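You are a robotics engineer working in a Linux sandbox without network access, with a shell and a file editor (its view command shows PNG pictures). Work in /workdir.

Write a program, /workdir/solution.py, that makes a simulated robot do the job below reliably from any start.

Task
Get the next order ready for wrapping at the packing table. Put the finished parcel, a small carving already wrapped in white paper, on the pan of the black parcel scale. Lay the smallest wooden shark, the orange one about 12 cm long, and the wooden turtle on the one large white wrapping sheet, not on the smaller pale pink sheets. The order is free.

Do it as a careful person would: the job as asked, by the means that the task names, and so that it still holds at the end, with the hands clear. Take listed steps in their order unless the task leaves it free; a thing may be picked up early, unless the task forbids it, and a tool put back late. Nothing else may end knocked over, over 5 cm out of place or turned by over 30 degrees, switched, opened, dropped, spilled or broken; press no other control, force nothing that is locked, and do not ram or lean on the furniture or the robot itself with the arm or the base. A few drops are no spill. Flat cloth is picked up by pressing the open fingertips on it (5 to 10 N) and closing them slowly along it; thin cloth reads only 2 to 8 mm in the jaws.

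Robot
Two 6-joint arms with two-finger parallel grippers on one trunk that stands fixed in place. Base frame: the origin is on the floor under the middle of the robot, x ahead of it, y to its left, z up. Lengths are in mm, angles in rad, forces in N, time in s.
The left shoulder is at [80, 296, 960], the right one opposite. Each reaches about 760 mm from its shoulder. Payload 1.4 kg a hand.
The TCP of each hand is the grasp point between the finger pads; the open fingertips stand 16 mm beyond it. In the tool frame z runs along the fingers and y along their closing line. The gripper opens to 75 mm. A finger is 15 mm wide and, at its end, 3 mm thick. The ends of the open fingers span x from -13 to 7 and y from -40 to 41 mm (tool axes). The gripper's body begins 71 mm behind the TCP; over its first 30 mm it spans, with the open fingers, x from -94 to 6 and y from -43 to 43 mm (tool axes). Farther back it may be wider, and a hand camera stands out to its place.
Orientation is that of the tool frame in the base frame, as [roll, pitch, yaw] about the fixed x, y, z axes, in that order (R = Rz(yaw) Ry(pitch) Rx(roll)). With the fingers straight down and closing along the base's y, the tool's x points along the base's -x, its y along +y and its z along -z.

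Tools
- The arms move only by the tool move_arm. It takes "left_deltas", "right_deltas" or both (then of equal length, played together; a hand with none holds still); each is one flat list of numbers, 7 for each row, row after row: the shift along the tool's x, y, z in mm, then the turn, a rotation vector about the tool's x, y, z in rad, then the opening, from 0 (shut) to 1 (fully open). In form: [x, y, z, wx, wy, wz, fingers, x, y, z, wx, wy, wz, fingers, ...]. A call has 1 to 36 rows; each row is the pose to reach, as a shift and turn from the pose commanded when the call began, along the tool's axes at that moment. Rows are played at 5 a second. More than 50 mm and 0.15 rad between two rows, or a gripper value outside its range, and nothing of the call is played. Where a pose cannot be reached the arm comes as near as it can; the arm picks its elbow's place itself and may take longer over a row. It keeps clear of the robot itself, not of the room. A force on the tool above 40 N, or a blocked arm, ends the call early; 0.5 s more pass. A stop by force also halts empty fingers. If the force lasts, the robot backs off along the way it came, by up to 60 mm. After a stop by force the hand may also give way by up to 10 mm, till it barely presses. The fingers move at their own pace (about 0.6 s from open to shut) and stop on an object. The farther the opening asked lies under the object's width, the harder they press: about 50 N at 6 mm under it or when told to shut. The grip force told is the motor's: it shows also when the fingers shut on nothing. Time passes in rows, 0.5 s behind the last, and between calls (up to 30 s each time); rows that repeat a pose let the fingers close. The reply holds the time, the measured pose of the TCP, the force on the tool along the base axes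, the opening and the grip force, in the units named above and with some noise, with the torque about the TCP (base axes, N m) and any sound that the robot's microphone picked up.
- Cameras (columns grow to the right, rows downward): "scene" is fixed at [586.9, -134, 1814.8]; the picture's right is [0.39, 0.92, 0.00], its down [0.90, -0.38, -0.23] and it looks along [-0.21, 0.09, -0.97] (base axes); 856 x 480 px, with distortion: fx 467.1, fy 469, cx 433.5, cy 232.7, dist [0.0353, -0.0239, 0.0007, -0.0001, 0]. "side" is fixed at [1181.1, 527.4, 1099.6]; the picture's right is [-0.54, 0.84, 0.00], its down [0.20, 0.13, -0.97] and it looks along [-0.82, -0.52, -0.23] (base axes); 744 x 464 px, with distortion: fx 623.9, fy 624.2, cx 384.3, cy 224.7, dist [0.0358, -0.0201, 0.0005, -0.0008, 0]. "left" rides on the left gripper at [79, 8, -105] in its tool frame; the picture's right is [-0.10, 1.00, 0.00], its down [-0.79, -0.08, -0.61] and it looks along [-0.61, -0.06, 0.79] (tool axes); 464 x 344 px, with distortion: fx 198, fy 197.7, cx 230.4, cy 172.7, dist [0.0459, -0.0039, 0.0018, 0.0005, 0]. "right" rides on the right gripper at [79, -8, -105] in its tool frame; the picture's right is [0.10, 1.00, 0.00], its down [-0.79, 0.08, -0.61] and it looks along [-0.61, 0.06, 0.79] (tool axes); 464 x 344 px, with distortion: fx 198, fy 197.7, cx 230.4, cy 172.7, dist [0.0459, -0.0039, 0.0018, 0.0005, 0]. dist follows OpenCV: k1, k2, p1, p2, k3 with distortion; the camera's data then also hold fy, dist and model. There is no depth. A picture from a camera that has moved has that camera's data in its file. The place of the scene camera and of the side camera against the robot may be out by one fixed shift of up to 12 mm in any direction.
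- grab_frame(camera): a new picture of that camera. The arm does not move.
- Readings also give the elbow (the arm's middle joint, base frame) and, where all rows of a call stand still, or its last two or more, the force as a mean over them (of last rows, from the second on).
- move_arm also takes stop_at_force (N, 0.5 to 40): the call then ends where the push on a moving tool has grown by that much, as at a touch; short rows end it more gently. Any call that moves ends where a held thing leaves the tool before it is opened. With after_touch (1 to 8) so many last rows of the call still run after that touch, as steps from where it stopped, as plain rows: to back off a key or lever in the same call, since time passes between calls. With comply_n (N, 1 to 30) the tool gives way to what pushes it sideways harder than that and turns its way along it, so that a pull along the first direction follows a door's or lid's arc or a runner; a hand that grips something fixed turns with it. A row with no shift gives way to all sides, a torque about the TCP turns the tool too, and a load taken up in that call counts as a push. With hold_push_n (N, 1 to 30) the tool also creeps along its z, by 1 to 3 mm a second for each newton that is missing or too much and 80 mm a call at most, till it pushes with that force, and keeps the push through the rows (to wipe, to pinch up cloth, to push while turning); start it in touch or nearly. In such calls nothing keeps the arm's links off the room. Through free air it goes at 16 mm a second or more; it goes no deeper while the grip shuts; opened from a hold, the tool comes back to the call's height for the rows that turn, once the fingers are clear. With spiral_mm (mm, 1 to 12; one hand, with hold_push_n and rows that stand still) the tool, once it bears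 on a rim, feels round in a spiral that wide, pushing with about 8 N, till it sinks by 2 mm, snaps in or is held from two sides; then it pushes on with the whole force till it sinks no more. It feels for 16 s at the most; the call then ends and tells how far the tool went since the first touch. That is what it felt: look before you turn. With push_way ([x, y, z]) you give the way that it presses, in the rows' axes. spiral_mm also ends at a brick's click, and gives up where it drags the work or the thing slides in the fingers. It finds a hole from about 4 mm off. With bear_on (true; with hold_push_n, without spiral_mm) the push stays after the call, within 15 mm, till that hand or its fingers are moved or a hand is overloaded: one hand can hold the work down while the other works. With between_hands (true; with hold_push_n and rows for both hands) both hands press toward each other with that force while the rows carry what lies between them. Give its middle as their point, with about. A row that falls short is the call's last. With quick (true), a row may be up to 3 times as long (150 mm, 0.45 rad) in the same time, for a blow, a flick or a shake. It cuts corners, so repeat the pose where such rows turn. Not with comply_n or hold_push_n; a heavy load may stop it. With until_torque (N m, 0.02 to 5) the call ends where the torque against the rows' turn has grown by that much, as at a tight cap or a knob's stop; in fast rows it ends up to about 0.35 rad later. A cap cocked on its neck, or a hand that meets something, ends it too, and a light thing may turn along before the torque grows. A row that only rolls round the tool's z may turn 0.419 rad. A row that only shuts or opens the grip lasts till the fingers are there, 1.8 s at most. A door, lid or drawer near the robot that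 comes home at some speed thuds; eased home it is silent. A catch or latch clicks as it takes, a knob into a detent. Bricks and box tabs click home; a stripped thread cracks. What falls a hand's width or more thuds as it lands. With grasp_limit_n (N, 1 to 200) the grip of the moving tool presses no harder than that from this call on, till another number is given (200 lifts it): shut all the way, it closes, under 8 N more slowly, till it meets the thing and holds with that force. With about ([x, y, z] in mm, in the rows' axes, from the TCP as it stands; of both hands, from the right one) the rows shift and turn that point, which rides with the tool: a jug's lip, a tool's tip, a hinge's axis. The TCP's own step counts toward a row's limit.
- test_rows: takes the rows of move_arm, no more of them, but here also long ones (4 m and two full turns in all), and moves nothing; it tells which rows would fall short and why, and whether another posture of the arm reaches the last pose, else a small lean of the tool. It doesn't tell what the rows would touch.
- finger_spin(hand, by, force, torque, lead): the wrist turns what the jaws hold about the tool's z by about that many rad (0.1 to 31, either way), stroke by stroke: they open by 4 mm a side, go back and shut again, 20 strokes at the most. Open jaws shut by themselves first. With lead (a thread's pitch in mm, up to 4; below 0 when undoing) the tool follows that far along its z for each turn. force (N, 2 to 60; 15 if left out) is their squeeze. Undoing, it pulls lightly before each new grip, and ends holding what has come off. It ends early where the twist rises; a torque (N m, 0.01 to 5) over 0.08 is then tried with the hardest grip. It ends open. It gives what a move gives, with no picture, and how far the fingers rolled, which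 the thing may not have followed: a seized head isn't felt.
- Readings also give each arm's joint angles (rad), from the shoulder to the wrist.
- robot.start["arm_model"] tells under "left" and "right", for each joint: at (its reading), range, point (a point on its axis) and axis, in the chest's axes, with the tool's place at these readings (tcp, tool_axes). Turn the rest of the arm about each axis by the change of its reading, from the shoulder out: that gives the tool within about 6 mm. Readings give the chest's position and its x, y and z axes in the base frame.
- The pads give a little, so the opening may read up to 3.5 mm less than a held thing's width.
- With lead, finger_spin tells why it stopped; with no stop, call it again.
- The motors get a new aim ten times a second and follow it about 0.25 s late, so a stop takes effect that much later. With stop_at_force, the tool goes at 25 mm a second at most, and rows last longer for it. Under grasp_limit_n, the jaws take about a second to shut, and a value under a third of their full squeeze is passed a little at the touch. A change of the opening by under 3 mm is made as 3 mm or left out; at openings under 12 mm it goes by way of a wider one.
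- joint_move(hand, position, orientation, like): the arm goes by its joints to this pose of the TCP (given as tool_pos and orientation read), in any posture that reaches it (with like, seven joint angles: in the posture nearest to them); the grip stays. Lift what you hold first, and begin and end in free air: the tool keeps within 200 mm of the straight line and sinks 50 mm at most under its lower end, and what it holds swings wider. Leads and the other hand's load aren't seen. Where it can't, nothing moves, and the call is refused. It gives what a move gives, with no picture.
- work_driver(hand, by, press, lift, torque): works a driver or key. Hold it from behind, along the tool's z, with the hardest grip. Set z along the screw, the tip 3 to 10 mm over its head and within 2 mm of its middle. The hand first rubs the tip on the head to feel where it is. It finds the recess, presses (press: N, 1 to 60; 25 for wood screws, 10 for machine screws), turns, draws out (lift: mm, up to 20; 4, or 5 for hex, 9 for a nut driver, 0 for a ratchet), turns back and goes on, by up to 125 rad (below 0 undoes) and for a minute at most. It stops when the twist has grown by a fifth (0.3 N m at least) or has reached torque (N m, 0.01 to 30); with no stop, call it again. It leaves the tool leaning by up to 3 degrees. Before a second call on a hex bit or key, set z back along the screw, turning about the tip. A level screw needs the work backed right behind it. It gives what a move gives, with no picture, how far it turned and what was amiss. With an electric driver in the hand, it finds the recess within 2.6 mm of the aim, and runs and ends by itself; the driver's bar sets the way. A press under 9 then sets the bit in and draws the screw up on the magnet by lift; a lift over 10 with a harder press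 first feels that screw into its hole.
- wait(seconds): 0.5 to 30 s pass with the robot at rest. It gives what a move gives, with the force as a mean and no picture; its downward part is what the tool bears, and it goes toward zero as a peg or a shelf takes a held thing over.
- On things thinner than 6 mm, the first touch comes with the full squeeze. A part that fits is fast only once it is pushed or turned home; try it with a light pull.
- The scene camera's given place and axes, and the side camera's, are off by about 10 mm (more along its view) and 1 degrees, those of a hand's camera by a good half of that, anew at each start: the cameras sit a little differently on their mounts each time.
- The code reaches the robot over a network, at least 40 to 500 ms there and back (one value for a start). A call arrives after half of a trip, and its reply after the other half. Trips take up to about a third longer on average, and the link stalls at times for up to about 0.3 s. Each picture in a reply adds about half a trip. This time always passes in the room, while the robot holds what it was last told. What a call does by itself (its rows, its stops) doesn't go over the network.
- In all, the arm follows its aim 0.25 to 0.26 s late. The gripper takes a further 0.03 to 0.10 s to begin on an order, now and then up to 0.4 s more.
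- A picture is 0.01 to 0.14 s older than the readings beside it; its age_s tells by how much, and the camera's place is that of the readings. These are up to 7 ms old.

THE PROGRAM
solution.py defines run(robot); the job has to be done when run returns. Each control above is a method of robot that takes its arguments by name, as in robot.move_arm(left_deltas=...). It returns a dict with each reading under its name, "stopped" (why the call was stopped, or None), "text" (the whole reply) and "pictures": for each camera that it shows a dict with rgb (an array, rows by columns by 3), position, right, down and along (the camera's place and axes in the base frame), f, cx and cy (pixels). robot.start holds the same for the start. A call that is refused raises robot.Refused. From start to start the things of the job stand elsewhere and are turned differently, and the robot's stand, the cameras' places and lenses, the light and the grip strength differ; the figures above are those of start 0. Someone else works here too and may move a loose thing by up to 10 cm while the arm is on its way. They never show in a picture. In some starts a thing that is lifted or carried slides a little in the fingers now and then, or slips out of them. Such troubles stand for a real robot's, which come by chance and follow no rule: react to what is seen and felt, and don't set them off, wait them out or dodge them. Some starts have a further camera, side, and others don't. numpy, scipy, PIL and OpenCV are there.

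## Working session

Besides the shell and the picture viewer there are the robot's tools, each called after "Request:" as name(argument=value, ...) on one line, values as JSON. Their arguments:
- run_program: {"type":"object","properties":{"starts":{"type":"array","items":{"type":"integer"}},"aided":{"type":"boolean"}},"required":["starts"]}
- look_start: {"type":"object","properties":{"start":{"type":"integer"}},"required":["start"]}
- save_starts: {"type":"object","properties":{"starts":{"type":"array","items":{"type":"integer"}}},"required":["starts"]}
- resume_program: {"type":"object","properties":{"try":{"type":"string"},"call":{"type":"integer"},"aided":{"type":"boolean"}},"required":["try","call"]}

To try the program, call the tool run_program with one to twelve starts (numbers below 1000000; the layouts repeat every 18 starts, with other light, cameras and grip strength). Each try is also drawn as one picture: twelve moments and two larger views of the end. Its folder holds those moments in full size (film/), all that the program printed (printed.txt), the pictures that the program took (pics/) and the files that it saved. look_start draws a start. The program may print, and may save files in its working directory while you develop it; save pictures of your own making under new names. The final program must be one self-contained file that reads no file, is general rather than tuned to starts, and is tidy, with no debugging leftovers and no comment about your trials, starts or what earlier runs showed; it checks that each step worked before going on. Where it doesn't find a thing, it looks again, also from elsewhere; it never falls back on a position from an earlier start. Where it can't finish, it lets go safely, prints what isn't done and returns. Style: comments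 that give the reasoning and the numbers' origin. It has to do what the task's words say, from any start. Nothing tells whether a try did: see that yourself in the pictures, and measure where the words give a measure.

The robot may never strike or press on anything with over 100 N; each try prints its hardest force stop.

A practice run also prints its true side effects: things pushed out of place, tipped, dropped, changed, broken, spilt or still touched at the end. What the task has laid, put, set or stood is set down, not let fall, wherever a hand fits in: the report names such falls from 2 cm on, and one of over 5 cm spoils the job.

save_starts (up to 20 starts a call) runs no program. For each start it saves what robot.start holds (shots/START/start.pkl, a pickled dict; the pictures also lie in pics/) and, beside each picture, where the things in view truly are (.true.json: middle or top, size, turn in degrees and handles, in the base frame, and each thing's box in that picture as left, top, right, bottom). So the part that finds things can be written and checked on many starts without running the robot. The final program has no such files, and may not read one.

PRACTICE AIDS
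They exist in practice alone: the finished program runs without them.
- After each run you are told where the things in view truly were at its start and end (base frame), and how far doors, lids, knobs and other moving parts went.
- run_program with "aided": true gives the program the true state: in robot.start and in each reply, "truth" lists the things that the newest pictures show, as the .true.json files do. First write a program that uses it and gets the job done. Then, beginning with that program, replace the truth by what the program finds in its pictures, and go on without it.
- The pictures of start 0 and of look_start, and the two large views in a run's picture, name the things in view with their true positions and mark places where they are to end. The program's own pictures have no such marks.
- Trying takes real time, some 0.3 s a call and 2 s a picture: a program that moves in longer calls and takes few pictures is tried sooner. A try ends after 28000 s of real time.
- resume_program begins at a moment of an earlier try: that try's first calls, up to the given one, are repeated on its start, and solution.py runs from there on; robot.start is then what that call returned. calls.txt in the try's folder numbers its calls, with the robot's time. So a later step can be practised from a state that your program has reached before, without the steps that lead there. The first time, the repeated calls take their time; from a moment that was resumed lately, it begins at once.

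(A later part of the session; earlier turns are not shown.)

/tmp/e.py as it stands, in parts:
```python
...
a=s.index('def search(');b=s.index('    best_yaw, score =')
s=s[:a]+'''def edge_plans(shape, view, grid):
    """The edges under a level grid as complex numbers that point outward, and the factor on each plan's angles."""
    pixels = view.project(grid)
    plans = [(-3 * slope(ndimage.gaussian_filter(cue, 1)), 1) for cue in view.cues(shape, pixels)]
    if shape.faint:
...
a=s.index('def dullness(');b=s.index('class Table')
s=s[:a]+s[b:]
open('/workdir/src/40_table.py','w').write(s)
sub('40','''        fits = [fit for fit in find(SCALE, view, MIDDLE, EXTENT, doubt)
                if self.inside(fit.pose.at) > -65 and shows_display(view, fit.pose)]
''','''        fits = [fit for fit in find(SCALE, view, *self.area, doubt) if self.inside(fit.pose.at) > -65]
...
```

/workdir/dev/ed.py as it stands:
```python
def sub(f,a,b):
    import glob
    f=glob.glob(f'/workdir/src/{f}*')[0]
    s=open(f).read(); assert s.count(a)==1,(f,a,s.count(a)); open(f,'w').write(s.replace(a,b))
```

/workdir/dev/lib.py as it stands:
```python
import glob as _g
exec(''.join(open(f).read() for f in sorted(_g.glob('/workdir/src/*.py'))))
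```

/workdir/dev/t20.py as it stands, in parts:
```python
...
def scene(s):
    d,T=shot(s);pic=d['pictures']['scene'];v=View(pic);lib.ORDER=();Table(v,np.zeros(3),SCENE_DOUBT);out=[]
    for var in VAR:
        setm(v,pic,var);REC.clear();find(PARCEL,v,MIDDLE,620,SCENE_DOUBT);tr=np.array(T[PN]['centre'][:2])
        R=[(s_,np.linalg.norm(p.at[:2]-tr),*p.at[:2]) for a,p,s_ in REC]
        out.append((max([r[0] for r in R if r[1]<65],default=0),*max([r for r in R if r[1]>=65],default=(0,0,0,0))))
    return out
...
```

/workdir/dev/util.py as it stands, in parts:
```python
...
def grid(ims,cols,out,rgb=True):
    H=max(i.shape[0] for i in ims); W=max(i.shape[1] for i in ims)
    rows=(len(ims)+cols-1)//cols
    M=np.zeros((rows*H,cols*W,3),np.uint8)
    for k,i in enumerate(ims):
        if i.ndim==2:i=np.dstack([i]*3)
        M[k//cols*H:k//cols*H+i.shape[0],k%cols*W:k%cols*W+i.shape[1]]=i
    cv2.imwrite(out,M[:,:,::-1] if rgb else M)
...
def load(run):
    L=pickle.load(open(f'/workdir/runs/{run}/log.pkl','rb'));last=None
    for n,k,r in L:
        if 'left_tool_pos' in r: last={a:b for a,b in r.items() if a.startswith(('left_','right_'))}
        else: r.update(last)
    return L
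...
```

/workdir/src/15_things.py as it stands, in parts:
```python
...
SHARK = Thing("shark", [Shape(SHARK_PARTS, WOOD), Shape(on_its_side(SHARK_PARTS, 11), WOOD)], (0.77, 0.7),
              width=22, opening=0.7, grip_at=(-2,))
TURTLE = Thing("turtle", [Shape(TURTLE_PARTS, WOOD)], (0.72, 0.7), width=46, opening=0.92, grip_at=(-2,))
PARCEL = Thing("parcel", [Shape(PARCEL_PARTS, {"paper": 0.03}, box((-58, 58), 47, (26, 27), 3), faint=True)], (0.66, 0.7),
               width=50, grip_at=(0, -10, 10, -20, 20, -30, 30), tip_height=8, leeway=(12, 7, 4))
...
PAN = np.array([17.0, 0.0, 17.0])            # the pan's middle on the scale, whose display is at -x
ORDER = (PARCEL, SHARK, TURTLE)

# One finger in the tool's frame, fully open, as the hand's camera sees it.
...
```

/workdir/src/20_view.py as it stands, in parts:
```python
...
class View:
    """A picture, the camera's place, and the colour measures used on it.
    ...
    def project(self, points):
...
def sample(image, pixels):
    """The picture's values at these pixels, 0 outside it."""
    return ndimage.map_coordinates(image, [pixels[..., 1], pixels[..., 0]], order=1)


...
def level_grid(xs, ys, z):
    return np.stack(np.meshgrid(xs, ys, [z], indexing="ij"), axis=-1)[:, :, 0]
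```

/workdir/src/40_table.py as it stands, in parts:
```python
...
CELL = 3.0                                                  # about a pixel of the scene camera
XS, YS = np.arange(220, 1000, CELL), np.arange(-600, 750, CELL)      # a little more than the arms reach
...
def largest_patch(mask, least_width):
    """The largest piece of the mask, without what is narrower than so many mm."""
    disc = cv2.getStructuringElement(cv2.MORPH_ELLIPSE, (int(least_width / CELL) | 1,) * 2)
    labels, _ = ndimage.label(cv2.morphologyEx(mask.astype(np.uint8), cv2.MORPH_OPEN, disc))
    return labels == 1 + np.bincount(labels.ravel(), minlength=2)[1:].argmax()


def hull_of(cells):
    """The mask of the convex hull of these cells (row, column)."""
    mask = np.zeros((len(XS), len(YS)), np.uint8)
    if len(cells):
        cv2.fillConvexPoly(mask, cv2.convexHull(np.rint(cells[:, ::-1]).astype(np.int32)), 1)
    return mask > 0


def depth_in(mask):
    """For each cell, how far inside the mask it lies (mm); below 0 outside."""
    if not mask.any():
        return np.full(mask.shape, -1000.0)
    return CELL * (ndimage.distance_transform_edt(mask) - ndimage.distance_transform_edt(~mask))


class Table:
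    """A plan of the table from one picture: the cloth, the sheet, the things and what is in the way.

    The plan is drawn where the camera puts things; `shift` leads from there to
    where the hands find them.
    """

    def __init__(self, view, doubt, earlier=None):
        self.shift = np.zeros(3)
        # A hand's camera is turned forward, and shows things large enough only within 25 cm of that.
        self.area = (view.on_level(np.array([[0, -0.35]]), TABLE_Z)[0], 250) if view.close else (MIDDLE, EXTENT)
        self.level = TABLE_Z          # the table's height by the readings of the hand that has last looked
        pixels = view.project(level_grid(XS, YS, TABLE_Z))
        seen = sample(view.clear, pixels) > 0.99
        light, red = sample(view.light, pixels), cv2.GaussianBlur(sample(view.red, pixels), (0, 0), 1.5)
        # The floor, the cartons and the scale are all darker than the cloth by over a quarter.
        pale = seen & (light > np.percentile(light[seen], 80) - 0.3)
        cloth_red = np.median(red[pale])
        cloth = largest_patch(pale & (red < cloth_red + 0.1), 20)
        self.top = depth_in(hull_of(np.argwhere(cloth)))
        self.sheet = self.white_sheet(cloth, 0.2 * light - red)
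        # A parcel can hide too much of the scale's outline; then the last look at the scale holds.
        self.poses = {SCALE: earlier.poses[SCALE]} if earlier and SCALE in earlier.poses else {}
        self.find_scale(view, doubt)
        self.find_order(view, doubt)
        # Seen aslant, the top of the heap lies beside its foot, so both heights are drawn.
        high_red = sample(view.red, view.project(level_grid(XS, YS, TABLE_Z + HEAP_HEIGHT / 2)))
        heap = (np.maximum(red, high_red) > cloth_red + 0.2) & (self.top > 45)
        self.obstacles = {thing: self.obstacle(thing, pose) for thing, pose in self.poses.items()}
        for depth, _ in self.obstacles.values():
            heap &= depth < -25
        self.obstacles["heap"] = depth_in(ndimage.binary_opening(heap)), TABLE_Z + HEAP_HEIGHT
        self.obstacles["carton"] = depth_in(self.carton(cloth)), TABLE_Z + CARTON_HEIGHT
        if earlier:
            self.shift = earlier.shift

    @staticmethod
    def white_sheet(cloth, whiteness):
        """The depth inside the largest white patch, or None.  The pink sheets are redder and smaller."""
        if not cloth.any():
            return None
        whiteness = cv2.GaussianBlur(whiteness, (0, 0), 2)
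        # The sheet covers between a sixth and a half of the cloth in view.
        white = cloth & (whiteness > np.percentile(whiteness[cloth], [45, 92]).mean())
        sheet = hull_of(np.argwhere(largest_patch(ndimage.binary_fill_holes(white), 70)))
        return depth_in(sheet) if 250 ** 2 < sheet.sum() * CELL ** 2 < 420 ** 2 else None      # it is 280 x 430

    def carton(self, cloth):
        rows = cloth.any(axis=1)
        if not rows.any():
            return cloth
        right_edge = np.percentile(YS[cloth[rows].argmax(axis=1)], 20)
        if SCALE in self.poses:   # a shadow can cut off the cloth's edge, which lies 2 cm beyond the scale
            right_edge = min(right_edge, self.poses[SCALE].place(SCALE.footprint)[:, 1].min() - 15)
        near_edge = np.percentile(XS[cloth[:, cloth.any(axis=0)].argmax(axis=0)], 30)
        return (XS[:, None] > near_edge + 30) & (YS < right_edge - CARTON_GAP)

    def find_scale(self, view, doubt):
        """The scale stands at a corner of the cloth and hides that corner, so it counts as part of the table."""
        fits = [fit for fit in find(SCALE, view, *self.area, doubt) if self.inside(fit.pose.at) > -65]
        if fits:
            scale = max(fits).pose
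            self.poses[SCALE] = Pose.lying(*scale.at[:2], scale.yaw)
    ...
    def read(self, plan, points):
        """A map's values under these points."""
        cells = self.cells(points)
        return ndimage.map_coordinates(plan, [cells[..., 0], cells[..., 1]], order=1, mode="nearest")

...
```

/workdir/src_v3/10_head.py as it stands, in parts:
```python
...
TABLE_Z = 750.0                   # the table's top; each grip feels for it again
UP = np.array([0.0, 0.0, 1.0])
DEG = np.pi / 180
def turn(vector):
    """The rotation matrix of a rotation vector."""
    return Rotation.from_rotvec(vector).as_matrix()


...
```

View /workdir/runs/014_start38/film.png

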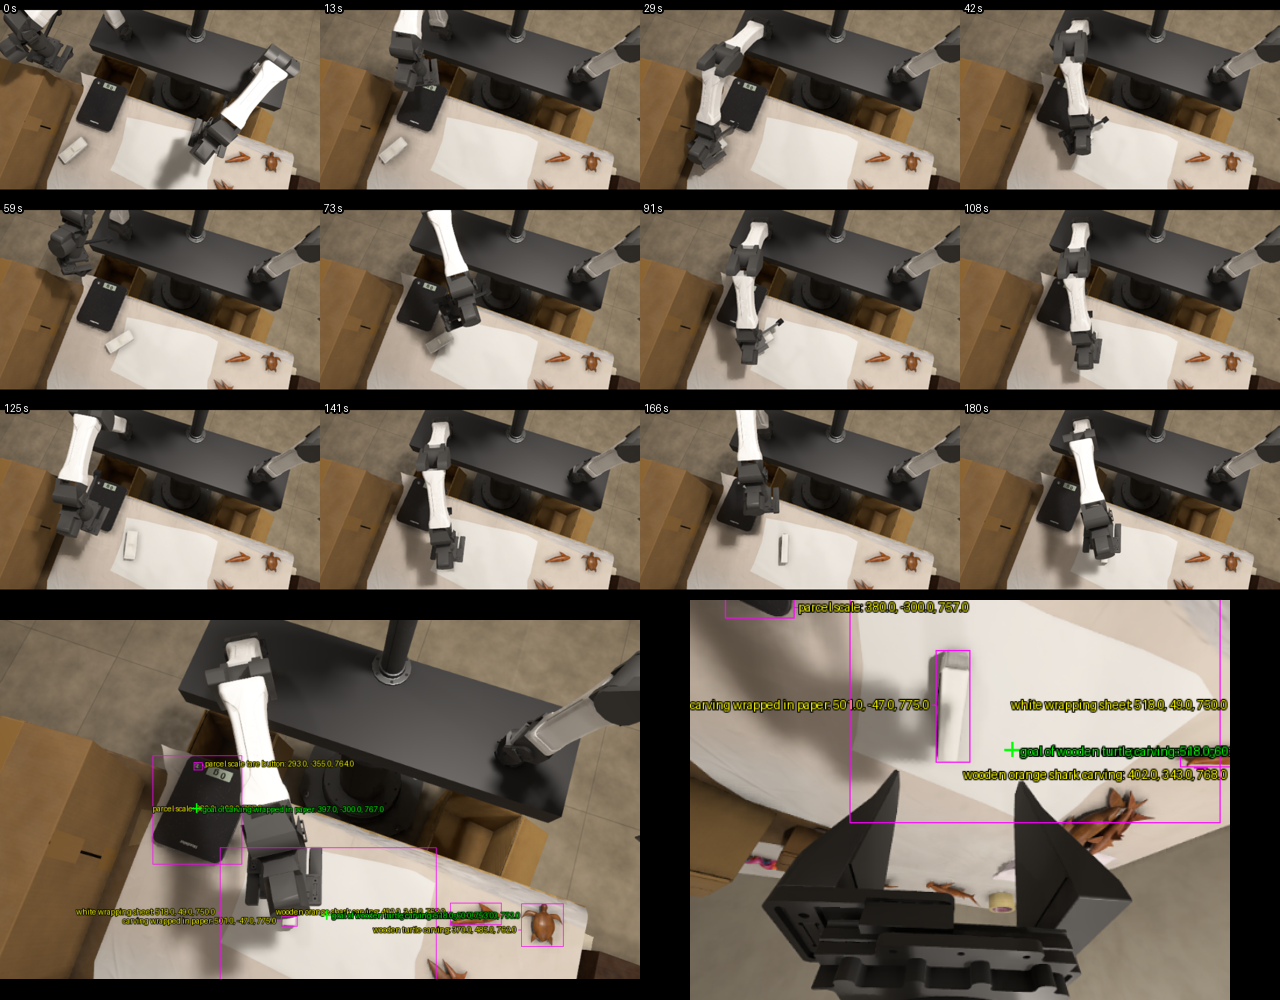

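```bash
cd /workdir; cat dev/tell.py; python dev/tell.py 014_start38 sight,calls,grip 92 128
```

```text
import sys;sys.path.insert(0,'/workdir/dev')
from util import *
np.set_printoptions(precision=1,suppress=True,linewidth=200)
NM={'shark':'wooden orange shark carving','turtle':'wooden turtle carving','parcel':'carving wrapped in paper','scale':'parcel scale'}
run=sys.argv[1];what=sys.argv[2].split(',');lo,hi=(int(sys.argv[3]),int(sys.argv[4])) if len(sys.argv)>3 else (0,9999)
L=pickle.load(open(f'/workdir/runs/{run}/log.pkl','rb'));N=pickle.load(open(f'/workdir/runs/{run}/notes.pkl','rb'))
def deg(s): return np.r_[s[:3],np.degrees(s[3:])]
def yaw(p): return round(np.degrees(np.arctan2(p[2][1,0],p[2][0,0])),1)
for i,(n,k,r) in enumerate(L):
    if not lo<=i<=hi: continue
    if n=='move_arm' and 'calls' in what:
        s='left' if 'left_deltas' in k else 'right';d=k[s+'_deltas']
        print(i,r['clock'],s[0],r['stack'][5:],len(d)//7,np.array(r[s+'_tool_pos']),'F',np.array(r[s+'_wrist_force']),'w',r[s+'_grip_width'],r['stopped'] or '','REACH' if 'out of reach' in r['text'] else '')
    for x in N:
        if x[0]!=i or x[1] not in what: continue
        if x[1]=='sight':
            t=[t for t in r.get('truth',[]) if t['name']==NM[x[3]]]
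            sh=max([y[4] for y in N if y[0]==i and y[1]=='refine' and y[2]==x[3]]);fs=[round(y[4],2) for y in N if y[0]==i and y[1]=='refine' and y[2]=='fingers']
            print(i,'sight',x[3],'exp',x[4][1],yaw(x[4]),'seen',*((x[5][1],yaw(x[5])) if x[5] else [None]),'%.2f'%sh,'slant',np.degrees(Rot.from_matrix(x[6]).as_rotvec())[:2],*fs,'true',*([t[0]['centre'][:2],t[0]['yaw']] if t else ''))
        elif x[1]=='move': print(i,'   move',x[2][0],deg(x[3]),'err',deg(x[4]-x[3]))
        elif x[1]=='grip': print(i,'grip',x[2][0],x[3],round(x[4][0],1),None if x[4][1] is None else deg(x[4][1]))
        elif x[1]=='way': print(i,'way',x[2][0],deg(x[3]),deg(x[5][1]),deg(x[4]),round(x[5][0],1))
        elif x[1]=='survey': print(i,'survey',[(a,p[1].round().tolist(),yaw(p)) for a,p in x[2]],x[3])
92 120.0 r move<travel<shot 5 [ 299.7 -301.4  989.6] F [ 0.5 -0.1  2.4] w 74.6  
93 122.2 r move<travel<shot 8 [401.1 -89.9 966.8] F [-4.9 -3.3 -1.8] w 74.6  
95 124.2 r move<travel<shot 5 [ 398.  -219.4  964.9] F [5.5 0.9 0.4] w 74.6  
96 125.4 r move<travel<shot 3 [ 437.3 -247.8  974.1] F [-2.8  1.5 -0.7] w 74.6  
98 127.2 r move<travel<shot 4 [ 436.4 -216.3  954.1] F [6.5 0.4 1.9] w 74.6  
99 128.6 r move<travel<shot 4 [ 434.2 -180.9  941.8] F [4.3 0.4 0.3] w 74.6  
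101 130.4 r move<travel<shot 3 [ 454.9 -148.3  910.4] F [4.3 1.7 1.2] w 74.6  
102 131.5 r move<travel<shot 3 [ 476.3 -116.   872.1] F [-6.8 -2.9 -0.6] w 74.6  
104 133.2 r move<travel<shot 3 [ 449.9 -139.4  900.6] F [5.1 2.4 0.3] w 74.6  
105 134.3 r move<travel<shot 3 [ 419.  -172.   940.7] F [3.6 2.9 0.6] w 74.6  
106 grip l parcel 3333.3 None
106 grip r parcel 0.2 [  2.3  -0.   24.9 180.   10.    0. ]
107 136.4 r move<travel<aim 3 [ 445.  -147.4  908.9] F [ 1.7 -0.4  0.6] w 74.6  
108 137.6 r move<travel<aim 3 [ 482.6 -115.1  872.3] F [-7.7 -4.  -1. ] w 74.6  
109 sight parcel exp [ 499.8 -111.5  750. ] -165.2 seen [ 499.9 -110.3  745.2] -165.2 0.86 slant [ 0.2 -0.5] 0.7 true [507.0, -108.0] -165.0
109 grip r parcel 0.2 [  2.3  -0.   24.9 180.   10.    0. ]
110 139.0 r move<travel<aim 2 [ 484.6 -114.1  866. ] F [5.9 2.3 1.6] w 74.6  
111 sight parcel exp [ 499.9 -110.3  745.2] -165.2 seen [ 506.4 -109.4  746.1] -164.8 0.88 slant [-0.2  2. ] 0.7 true [507.0, -108.0] -165.0
112 140.8 r move<settle<take 5 [ 492.5 -111.9  809.8] F [-5.5 -2.1  1.3] w 74.6  
113 sight parcel exp [ 506.4 -109.4  746.1] -164.8 seen [ 504.7 -111.9  749.8] -165.6 0.57 slant [ 0.5 -2.6] 0.71 true [507.0, -108.0] -165.0
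114 142.7 r move<take 5 [ 501.3 -111.3  775.4] F [2.9 1.8 0.3] w 74.6  
115 sight parcel exp [ 504.7 -111.9  749.8] -165.6 seen [ 507.6 -111.7  746.4] -165.2 0.76 slant [0.1 1.1] 0.71 true [507.0, -108.0] -165.0
116 143.9 r trim<take 2 [ 502.6 -110.6  774.9] F [1.  1.6 0. ] w 74.6  
117 146.9 r set_fingers<take 6 [ 502.8 -112.9  774.1] F [ 0.6  0.4 -0.4] w 49.4  
118 148.2 r move 4 [ 498.  -115.1  786.2] F [-0.9  0.1 -3.4] w 49.4  
119 150.0 r move 6 [500.2 -49.3 818.5] F [-10.6  -6.6  -0.2] w 49.4  
120 151.6 r move 5 [494.6 -51.3 791.3] F [-4.1 -3.2  0.8] w 49.4  
121 152.6 r touch_down<let_go 2 [494.9 -49.7 789.3] F [-6.7 -4.7  1.7] w 49.4  
122 153.5 r touch_down<let_go 2 [494.9 -50.1 787.1] F [-0.9 -0.1  1.3] w 49.4  
123 154.5 r touch_down<let_go 2 [494.3 -50.4 782.4] F [-0.3 -0.7  0.2] w 49.4  
124 155.5 r touch_down<let_go 2 [494.2 -50.3 780.2] F [-1.3 -1.7  1.5] w 49.4  
125 156.4 r touch_down<let_go 2 [495.9 -50.1 778.2] F [3.7 1.2 1.1] w 49.4  
126 157.4 r touch_down<let_go 2 [496.3 -49.5 777.6] F [4.7 1.9 2.2] w 49.4  
127 158.4 r touch_down<let_go 2 [497.2 -48.6 777. ] F [ 0.  -0.2  1.9] w 49.4  
128 159.3 r touch_down<let_go 2 [497.5 -48.8 777.3] F [ 0.2 -0.1  0.3] w 49.4  
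```

```bash
cd /workdir; python dev/tell.py 014_start38 sight,calls,grip 128 136; python - <<'EOF'
import sys;sys.path.insert(0,'/workdir/dev')
from util import *
L=load('014_start38')
for i in range(112,136):
    n,k,r=L[i]
    t=[t for t in r.get('truth',[]) if t['name']=='carving wrapped in paper']
    s=[t for t in r.get('truth',[]) if t['name']=='white wrapping sheet']
    print(i,n,r['stack'][:30],r['right_tool_pos'],np.degrees(r['right_orientation']).round(1),r['right_grip_width'],r['right_finger_force'],[(x['centre'],x.get('yaw'),x.get('tilt')) for x in t],[x.get('centre') for x in s], list(r.get('pictures',{})))
ims=[L[i][2]['pictures']['right']['rgb'] for i in range(113,133) if 'right' in L[i][2].get('pictures',{})]
print(len(ims))
grid([i[:260,80:400] for i in ims],5,'dev/a.png')
EOF
```

```text
128 159.3 r touch_down<let_go 2 [497.5 -48.8 777.3] F [ 0.2 -0.1  0.3] w 49.4  
129 160.7 r set_fingers<let_go 3 [495.  -50.  777.1] F [2.6 1.4 0.7] w 69.4  
130 162.1 r move<let_go 4 [490.5 -53.3 807.1] F [ 1.7  1.2 -1.6] w 69.4  
131 163.4 r move<let_go 4 [496.  -49.9 870.3] F [ 0.  -0.1 -1.3] w 69.4  
132 164.2 r set_fingers<let_go 1 [495.6 -50.1 870.7] F [-2.5 -0.1 -1.6] w 75.0  
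133 166.5 r move<travel<park 7 [ 354.3 -177.5  937.1] F [3.9 2.4 0.9] w 75.0  
134 169.0 r move<travel<park 10 [ 252.4 -408.   998.4] F [-4.4  1.5 -3.6] w 75.0  
136 171.3 r move<travel<shot 7 [ 323.3 -252.4  984.7] F [-3.4 -0.5 -2.1] w 75.0  
112 move_arm play<move<settle<take [492.5, -111.9, 809.8] [-180.     7.5 -164.9] 74.6 0.1 [([507.0, -108.0, 766.0], -165.0, 0)] [[515.0, 48.0, 750.0]] []
113 grab_frame look<sight<take [492.5, -111.9, 809.8] [-180.     7.5 -164.9] 74.6 0.1 [([507.0, -108.0, 766.0], -165.0, 0)] [[515.0, 48.0, 750.0]] ['right']
114 move_arm play<move<take [501.3, -111.3, 775.4] [ 179.9   12.1 -165.1] 74.6 0.0 [([507.0, -108.0, 766.0], -165.0, 0)] [[515.0, 48.0, 750.0]] []
115 grab_frame look<sight<take [501.3, -111.3, 775.4] [ 179.9   12.1 -165.1] 74.6 0.0 [([507.0, -108.0, 766.0], -165.0, 0)] [[515.0, 48.0, 750.0]] ['right']
116 move_arm play<trim<take [502.6, -110.6, 774.9] [ 179.8   12.6 -165.1] 74.6 0.1 [([507.0, -108.0, 766.0], -165.0, 0)] [[515.0, 48.0, 750.0]] []
117 move_arm play<set_fingers<take [502.8, -112.9, 774.1] [ 179.9   12.6 -165.3] 49.4 20.4 [([507.0, -108.0, 766.0], -166.0, 0)] [[515.0, 48.0, 750.0]] []
118 move_arm play<move [498.0, -115.1, 786.2] [-179.8   11.  -165.3] 49.4 20.2 [([501.0, -111.0, 778.0], -166.0, 2)] [[515.0, 48.0, 750.0]] []
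119 move_arm play<move [500.2, -49.3, 818.5] [ 179.6   10.9 -156.8] 49.4 20.3 [([505.0, -45.0, 810.0], -157.0, 2)] [[515.0, 48.0, 750.0]] []
120 move_arm play<move [494.6, -51.3, 791.3] [ 179.7    9.3 -156.7] 49.4 19.8 [([499.0, -48.0, 783.0], -157.0, 3)] [[515.0, 48.0, 750.0]] []
121 move_arm play<touch_down<let_go [494.9, -49.7, 789.3] [ 179.4    9.6 -156.6] 49.4 20.6 [([499.0, -46.0, 781.0], -157.0, 3)] [[515.0, 48.0, 750.0]] []
122 move_arm play<touch_down<let_go [494.9, -50.1, 787.1] [ 179.4    9.6 -156.6] 49.4 19.8 [([499.0, -46.0, 778.0], -157.0, 3)] [[515.0, 48.0, 750.0]] []
123 move_arm play<touch_down<let_go [494.3, -50.4, 782.4] [ 179.4    9.3 -156.7] 49.4 20.3 [([498.0, -47.0, 774.0], -157.0, 3)] [[515.0, 48.0, 750.0]] []
124 move_arm play<touch_down<let_go [494.2, -50.3, 780.2] [ 179.4    9.4 -156.6] 49.4 20.0 [([499.0, -47.0, 771.0], -157.0, 3)] [[515.0, 48.0, 750.0]] []
125 move_arm play<touch_down<let_go [495.9, -50.1, 778.2] [ 179.3    9.7 -156.7] 49.4 19.3 [([500.0, -46.0, 769.0], -157.0, 3)] [[516.0, 48.0, 750.0]] []
126 move_arm play<touch_down<let_go [496.3, -49.5, 777.6] [ 179.3    9.9 -156.6] 49.4 20.0 [([500.0, -45.0, 769.0], -157.0, 3)] [[516.0, 48.0, 750.0]] []
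127 move_arm play<touch_down<let_go [497.2, -48.6, 777.0] [ 179.3   10.2 -156.6] 49.4 20.2 [([502.0, -45.0, 768.0], -157.0, 2)] [[518.0, 49.0, 750.0]] []
128 move_arm play<touch_down<let_go [497.5, -48.8, 777.3] [ 179.3   10.2 -156.6] 49.4 20.6 [([502.0, -45.0, 768.0], -157.0, 2)] [[518.0, 49.0, 750.0]] []
129 move_arm play<set_fingers<let_go [495.0, -50.0, 777.1] [ 179.4    9.6 -156.5] 69.4 0.1 [([501.0, -47.0, 775.0], -161.0, 90)] [[518.0, 49.0, 750.0]] []
130 move_arm play<move<let_go [490.5, -53.3, 807.1] [ 179.6    7.8 -156.5] 69.4 0.1 [([501.0, -47.0, 775.0], -161.0, 90)] [[518.0, 49.0, 750.0]] []
131 move_arm play<move<let_go [496.0, -49.9, 870.3] [ 179.3   10.2 -156.3] 69.4 0.0 [([501.0, -47.0, 775.0], -161.0, 90)] [[518.0, 49.0, 750.0]] []
132 move_arm play<set_fingers<let_go [495.6, -50.1, 870.7] [ 179.2   10.1 -156.4] 75.0 0.1 [([501.0, -47.0, 775.0], -161.0, 90)] [[518.0, 49.0, 750.0]] []
133 move_arm play<move<travel<park [354.3, -177.5, 937.1] [ 179.5   10.9 -156.2] 75.0 0.1 [([501.0, -47.0, 775.0], -161.0, 90)] [[518.0, 49.0, 750.0]] []
134 move_arm play<move<travel<park [252.4, -408.0, 998.4] [179.8  -0.4 160.3] 75.0 0.0 [([501.0, -47.0, 775.0], -161.0, 90)] [[518.0, 49.0, 750.0]] []
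135 grab_frame truth [252.4, -408.0, 998.4] [179.8  -0.4 160.3] 75.0 0.0 [([501.0, -47.0, 775.0], -161.0, 90)] [[518.0, 49.0, 750.0]] ['scene']
2
```

```bash
cd /workdir; for i in $(seq 56); do if pgrep -f dev/sv.py >/dev/null; then sleep 10; fi; done; cat dev/sv.out
```

```text
scale found 58 of 58 true low s25:0.55 s57:0.56 s51:0.56 s7:0.60 s56:0.60 
    false high s42:0.52@464,-300 s10:0.48@444,-339 s6:0.47@459,-278 s15:0.41@477,-310 s56:0.40@445,-302
scale found 234 of 234 true low 007_7#126:0.50 012_25#290:0.55 012_25#246:0.55 012_25#205:0.55 012_25#169:0.55 
    false high 013_42#4:0.53@464,-300 008_7#43:0.49@362,-306 009_10#42:0.48@444,-339 009_10#5:0.48@444,-339 008_7#114:0.48@362,-306
parcel found 58 of 58 true low s28:0.81 s26:0.85 s8:0.85 s32:0.86 s19:0.86 
    false high s36:0.74@462,246 s26:0.73@759,461 s8:0.73@893,304 s32:0.69@857,283 s53:0.68@896,325
parcel found 234 of 234 true low 012_22#32:0.67 012_22#53:0.67 012_22#79:0.69 010_15#126:0.71 011_23#212:0.72 
    false high 007_7#78:0.79@363,-297 007_7#44:0.78@363,-297 009_11#115:0.74@660,-73 010_8#69:0.74@893,305 007_7#112:0.73@362,-297
shark found 52 of 58 true low s30:0.00 s38:0.00 s37:0.53 s33:0.56 s50:0.71 
    false high s5:0.74@720,427 s55:0.72@665,374 s27:0.71@692,390 s8:0.71@704,329 s26:0.70@661,378
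shark found 234 of 234 true low 009_14#137:0.83 009_14#64:0.85 009_14#103:0.85 009_10#89:0.88 009_10#42:0.88 
    false high 010_5#46:0.75@719,427 009_5#80:0.75@720,426 010_5#122:0.75@720,426 009_14#64:0.74@347,313 012_22#53:0.73@659,329
turtle found 55 of 58 true low s30:0.00 s38:0.00 s37:0.00 s0:0.83 s26:0.84 
    false high s0:0.60@688,397 s21:0.59@685,391 s9:0.58@608,339 s43:0.56@571,287 s48:0.55@635,385
turtle found 234 of 234 true low 013_26#129:0.83 013_26#41:0.84 013_26#5:0.85 013_26#86:0.85 009_5#136:0.85 
    false high 007_0#26:0.62@687,397 013_0#46:0.62@688,398 011_21#22:0.61@685,390 007_0#121:0.61@688,398 008_0#72:0.61@687,397
no sheet ['s2', 's6', 's12', 's15', 's20', 's28', 's34', 's38', 's42', 's46', 's48', 's51', 's52', 's55', '012_30#4', '012_30#62', '012_30#158', '012_30#238', '012_30#295', '013_30#4', '013_30#65', '013_30#123', '013_30#168', '013_56#5', '013_56#51', '013_56#101', '013_56#152']
```

```bash
cd /workdir; cat > /tmp/sh.py <<'EOF'
import sys;sys.path.insert(0,'/workdir/dev')
from util import *
from lib import *
S={c['name']:c for c in pickle.load(open('/workdir/dev/scene.pkl','rb'))}
ims=[]
for n in sys.argv[1:]:
    c=S[n];v=View(c['pic']);px=v.project(level_grid(XS,YS,TABLE_Z))
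    rgb=np.dstack([sample(c['pic']['rgb'][...,k].astype(float),px) for k in range(3)])
    light,red=sample(v.light,px),cv2.GaussianBlur(sample(v.red,px),(0,0),1.5)
    w=cv2.GaussianBlur(0.2*light-red,(0,0),2)
    seen=sample(v.clear,px)>.99
    pale = seen & (light > np.percentile(light[seen], 80) - 0.3)
    cloth_red = np.median(red[pale]);cloth = largest_patch(pale & (red < cloth_red + 0.1), 20)
    lo,hi=np.percentile(w[cloth],[45,92]);print(n,lo,hi,np.median(rgb[cloth],axis=0),np.percentile(rgb[cloth],92,axis=0))
    W=np.clip((w-(lo+hi)/2)/(hi-lo)*100+128,0,255)*cloth
    white=cloth&(w>(lo+hi)/2)
    ims+=[rgb.astype(np.uint8),W.astype(np.uint8),(largest_patch(ndimage.binary_fill_holes(white),70)*127+white*128).astype(np.uint8)]
grid(ims,3,'/workdir/dev/a.png')
EOF
python /tmp/sh.py 012_start30#4 013_start56#5 013_start47#4 2>&1 | tail -4 || true; python -c "
import pickle;print([c['name'] for c in pickle.load(open('/workdir/dev/scene.pkl','rb')) if c['name'].startswith('013')])"
```

```text
  File "/tmp/sh.py", line 7, in <module>
    c=S[n];v=View(c['pic']);px=v.project(level_grid(XS,YS,TABLE_Z))
      ~^^^
KeyError: '013_start47#4'
['013_start0#5', '013_start0#46', '013_start26#5', '013_start26#41', '013_start26#86', '013_start26#129', '013_start30#4', '013_start30#65', '013_start30#123', '013_start30#168', '013_start33#5', '013_start33#39', '013_start33#88', '013_start38#4', '013_start38#38', '013_start38#82', '013_start42#4', '013_start42#43', '013_start42#103', '013_start47#5', '013_start47#41', '013_start47#98', '013_start56#5', '013_start56#51', '013_start56#101', '013_start56#152']
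```

```bash
cd /workdir; python /tmp/sh.py 012_start30#4 013_start56#5 013_start47#5 2>&1 | tail -4
```

```text
012_start30#4 -0.03865024838596583 0.0010168356634676458 [253.17 247.53 232.88] [255.   255.   254.98]
013_start56#5 -0.06068244967609642 0.004249891955405474 [253.94 244.   236.94] [255. 255. 255.]
013_start47#5 -0.026229264959692956 0.024729629755020143 [230.16 225.36 221.03] [251.53 253.98 254.51]
```

View /workdir/dev/a.png

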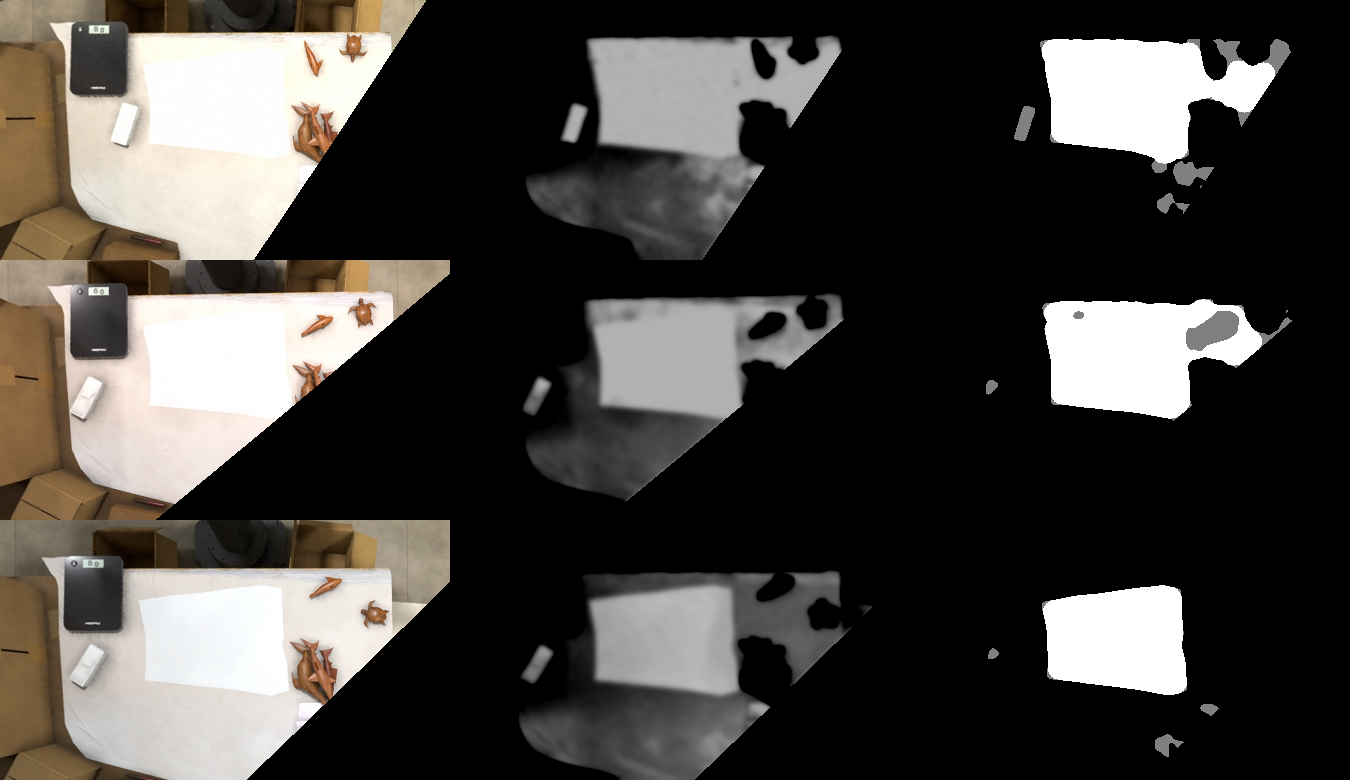

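```bash
cd /workdir; cat > /tmp/sh2.py <<'EOF'
import sys;sys.path.insert(0,'/workdir/dev')
from util import *
from lib import *
S={c['name']:c for c in pickle.load(open('/workdir/dev/scene.pkl','rb'))}
ims=[]
for n in sys.argv[1:]:
    c=S[n];v=View(c['pic']);T=c['truth']['sheet'];print(n,T)
    m=np.array(T['centre']);xs=m[0]+np.arange(-200,200,1.);ys=m[1]+np.arange(-280,280,1.)
    px=v.project(level_grid(xs,ys,TABLE_Z))
    w=sample(cv2.GaussianBlur(0.2*v.light-v.red,(0,0),.7),px);lo,hi=np.percentile(w,[30,85])
    im=np.dstack([np.clip((w-lo)/(hi-lo)*150+60,0,255).astype(np.uint8)]*3)
    for k in T.get('corners',T.get('own_corners',[])): cv2.circle(im,(int(k[1]-ys[0]),int(k[0]-xs[0])),3,(255,0,0),-1)
    for a in range(0,560,40): cv2.line(im,(a,0),(a,8),(0,255,0));cv2.line(im,(0,a),(8,a),(0,255,0))
    ims.append(im)
grid(ims,2,'/workdir/dev/a.png')
EOF
python /tmp/sh2.py 013_start47#5 013_start42#4 013_start33#5 013_start26#5 | cut -c1-600
```

```text
013_start47#5 {'name': 'white wrapping sheet', 'centre': [565.0, 49.0, 750.0], 'corners': [[685.0, -157.0, 750.0], [717.0, 270.0, 751.0], [414.0, 248.0, 750.0], [448.0, -174.0, 750.0]], 'top_z': 751.0, 'own_corners': [[414.0, 248.0, 750.0], [448.0, -174.0, 750.0], [685.0, -157.0, 750.0], [717.0, 270.0, 751.0]], 'lies_open': 1.0}
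013_start42#4 {'name': 'white wrapping sheet', 'centre': [515.0, 49.0, 750.0], 'corners': [[635.0, -157.0, 750.0], [667.0, 270.0, 751.0], [364.0, 248.0, 750.0], [398.0, -174.0, 750.0]], 'top_z': 751.0, 'own_corners': [[364.0, 248.0, 750.0], [398.0, -174.0, 750.0], [635.0, -157.0, 750.0], [667.0, 270.0, 751.0]], 'lies_open': 1.0}
013_start33#5 {'name': 'white wrapping sheet', 'centre': [515.0, 49.0, 750.0], 'corners': [[635.0, -157.0, 750.0], [667.0, 270.0, 751.0], [364.0, 248.0, 750.0], [398.0, -174.0, 750.0]], 'top_z': 751.0, 'own_corners': [[364.0, 248.0, 750.0], [398.0, -174.0, 750.0], [635.0, -157.0, 750.0], [667.0, 270.0, 751.0]], 'lies_open': 1.0}
013_start26#5 {'name': 'white wrapping sheet', 'centre': [565.0, 49.0, 750.0], 'corners': [[685.0, -157.0, 750.0], [717.0, 270.0, 751.0], [414.0, 248.0, 750.0], [448.0, -174.0, 750.0]], 'top_z': 751.0, 'own_corners': [[414.0, 248.0, 750.0], [448.0, -174.0, 750.0], [685.0, -157.0, 750.0], [717.0, 270.0, 751.0]], 'lies_open': 1.0}
```

View /workdir/dev/a.png

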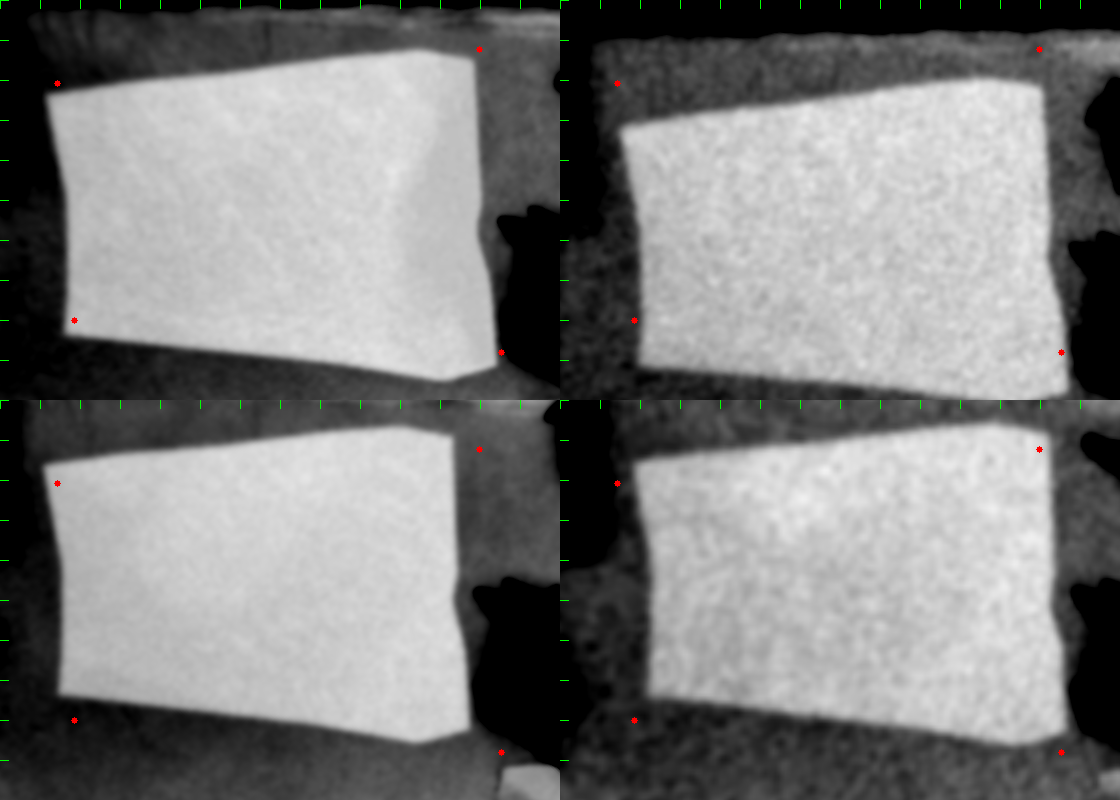

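```bash
cd /workdir; cat > /tmp/e3.py <<'EOF'
import sys;sys.path.insert(0,'/workdir/dev')
from ed import sub
sub('15','''ORDER = (PARCEL, SHARK, TURTLE)
''','''SHEET = np.array([[-117, -227], [-163, 147], [-152, 201], [153, 224], [169, 170], [121, -208]])      # it is cut askew
ORDER = (PARCEL, SHARK, TURTLE)
''')
s=open('/workdir/src/40_table.py').read()
a=s.index('    @staticmethod\n    def white_sheet');b=s.index('    def carton(')
s=s[:a]+s[b:]
s=s.replace('self.white_sheet(','white_sheet(')
s=s.replace('''class Table:
''','''def white_sheet(cloth, whiteness):
    """The depth inside the white sheet, or None.  The pink sheets are redder and smaller.

    In strong light some of the cloth is as white, so only what lies within
    the best fit of the sheet's outline counts.
    """
    if not cloth.any():
        return None
    whiteness = cv2.GaussianBlur(whiteness, (0, 0), 2)
    low, high = np.percentile(whiteness[cloth], [45, 92])      # the sheet is a sixth to a half of the cloth in view
    white = (cloth * np.tanh((2 * whiteness - low - high) / (high - low + 1e-3))).astype(np.float32)
    fits, half = [], int(300 / CELL)
    for yaw in np.arange(0, 360, 3) * DEG:
        corners = SHEET @ turn(yaw * UP)[:2, :2].T / CELL
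        inside = hull_of(corners + half)[:2 * half + 1, :2 * half + 1].astype(np.float32)
        # The rim counts most: white just inside it, and not white just outside.
        scores = cv2.filter2D(white, -1, 1.1 * inside - cv2.blur(inside, (15, 15)), borderType=cv2.BORDER_CONSTANT)
        fits.append((scores.max(), corners + np.unravel_index(scores.argmax(), scores.shape)))
    within = hull_of(max(fits, key=lambda fit: fit[0])[1])
    sheet = hull_of(np.argwhere(largest_patch(within & ndimage.binary_fill_holes(white > 0), 70)))
    return depth_in(sheet) if sheet.sum() * CELL ** 2 > 250 ** 2 else None      # half of it


class Table:
''')
open('/workdir/src/40_table.py','w').write(s)
EOF
python /tmp/e3.py; cat > dev/st.py <<'EOF'
"""sheet detection over saved scene pictures"""
import sys,time;sys.path.insert(0,'/workdir/dev')
from util import *
from lib import *
from multiprocessing import Pool
S=pickle.load(open('/workdir/dev/scene.pkl','rb'))
def one(c):
    v=View(c['pic']);px=v.project(level_grid(XS,YS,TABLE_Z))
    light,red=sample(v.light,px),cv2.GaussianBlur(sample(v.red,px),(0,0),1.5);seen=sample(v.clear,px)>.99
    pale = seen & (light > np.percentile(light[seen], 80) - 0.3)
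    cloth_red = np.median(red[pale]);cloth = largest_patch(pale & (red < cloth_red + 0.1), 20)
    t=time.time();sh=white_sheet(cloth,0.2*light-red);t=time.time()-t
    rgb=np.dstack([sample(c['pic']['rgb'][...,k].astype(float),px) for k in range(3)]).astype(np.uint8)
    if sh is None: return c['name'],0,0,0,t,rgb
    rgb[np.abs(sh)<4]=(255,0,0)
    m=np.argwhere(sh>0).mean(0)*CELL+[XS[0],YS[0]]-c['truth']['sheet']['centre'][:2]-[4,10] if 'sheet' in c['truth'] else (0,0)
    return c['name'],(sh>0).sum()*9/1e3,*m,t,rgb
if __name__=='__main__':
    with Pool(2) as p: R=p.map(one,S)
    for g in 's0':
        r=[x for x in R if x[0][0]==g];a=np.array([x[1:5] for x in r])
        print(g,len(r),'none',[x[0] for x in r if x[1]==0],'\narea',np.percentile(a[:,0],[0,5,50,95,100]),'off',np.percentile(np.hypot(a[:,1],a[:,2]),[50,95,100]),'time',a[:,3].mean())
    r=[x for x in R if x[0][0]=='0'];pick=[x for x in r if x[0] in('012_start30#4','013_start56#5','012_start30#295')]+sorted(r,key=lambda x:x[1])[:3]+sorted(R,key=lambda x:-np.hypot(x[2],x[3]))[:6]
    print([(x[0],int(x[1]),int(x[2]),int(x[3])) for x in pick]);grid([x[5] for x in pick],3,'/workdir/dev/a.png')
EOF
export OMP_NUM_THREADS=1 OPENBLAS_NUM_THREADS=1; time python dev/st.py
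```

```text
s 58 none ['s2', 's6', 's12', 's15', 's20', 's28', 's34', 's38', 's42', 's46', 's48', 's51', 's52', 's55'] 
area [  0.     0.   101.06 116.59 121.99] off [ 14.31 104.31 116.64] time 0.6331732149781852
0 234 none [] 
area [102.96 108.79 118.27 124.74 126.56] off [18.91 43.04 56.31] time 0.605347602795332
[('012_start30#4', 124, -35, -10), ('012_start30#295', 125, -28, 11), ('013_start56#5', 123, 3, 8), ('013_start38#38', 102, -12, 0), ('013_start38#82', 102, -11, 1), ('013_start38#4', 103, -11, 0), ('s16', 63, -8, -116), ('s10', 67, -14, -114), ('s19', 63, -41, -100), ('s1', 72, 3, -103), ('s33', 69, -29, -90), ('s22', 78, -12, -89)]
real	1m39.054s
user	3m13.633s
sys	0m0.947s
```

View /workdir/dev/a.png

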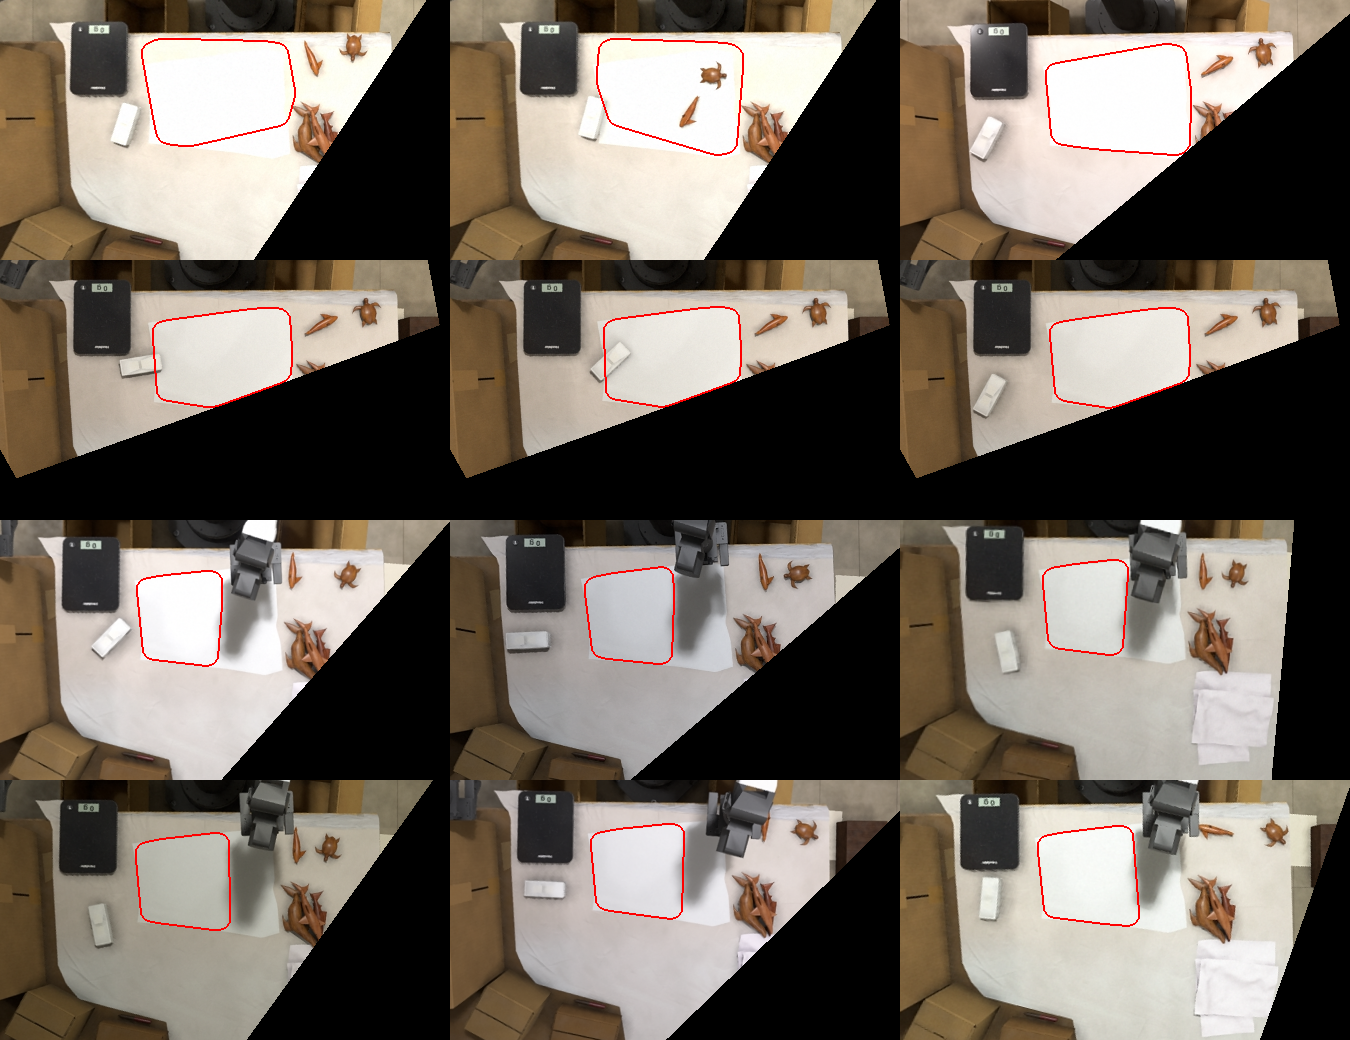

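```bash
cd /workdir; cat > /tmp/sh3.py <<'EOF'
import sys;sys.path.insert(0,'/workdir/dev')
from util import *
from lib import *
S={c['name']:c for c in pickle.load(open('/workdir/dev/scene.pkl','rb'))}
ims=[]
for n in sys.argv[1:]:
    c=S[n];v=View(c['pic']);px=v.project(level_grid(XS,YS,TABLE_Z))
    light,red=sample(v.light,px),cv2.GaussianBlur(sample(v.red,px),(0,0),1.5)
    seen=sample(v.clear,px)>.99
    pale = seen & (light > np.percentile(light[seen], 80) - 0.3)
    cloth_red = np.median(red[pale]);cloth = largest_patch(pale & (red < cloth_red + 0.1), 20)
    blue=np.log(sample(c['pic']['rgb'][...,2].astype(float),px)+4)
    for w in (0.2*light-red, 0.2*light+sample(v.paper,px), blue):
        w=cv2.GaussianBlur(w,(0,0),2)
        lo,hi=np.percentile(w[cloth],[45,92])
        ims.append((np.clip((w-(lo+hi)/2)/(hi-lo)*100+128,0,255)*cloth).astype(np.uint8))
grid(ims,3,'/workdir/dev/a.png')
EOF
python /tmp/sh3.py 012_start30#4 013_start56#5 013_start33#5 013_start26#5
```

```text
(no output)
```

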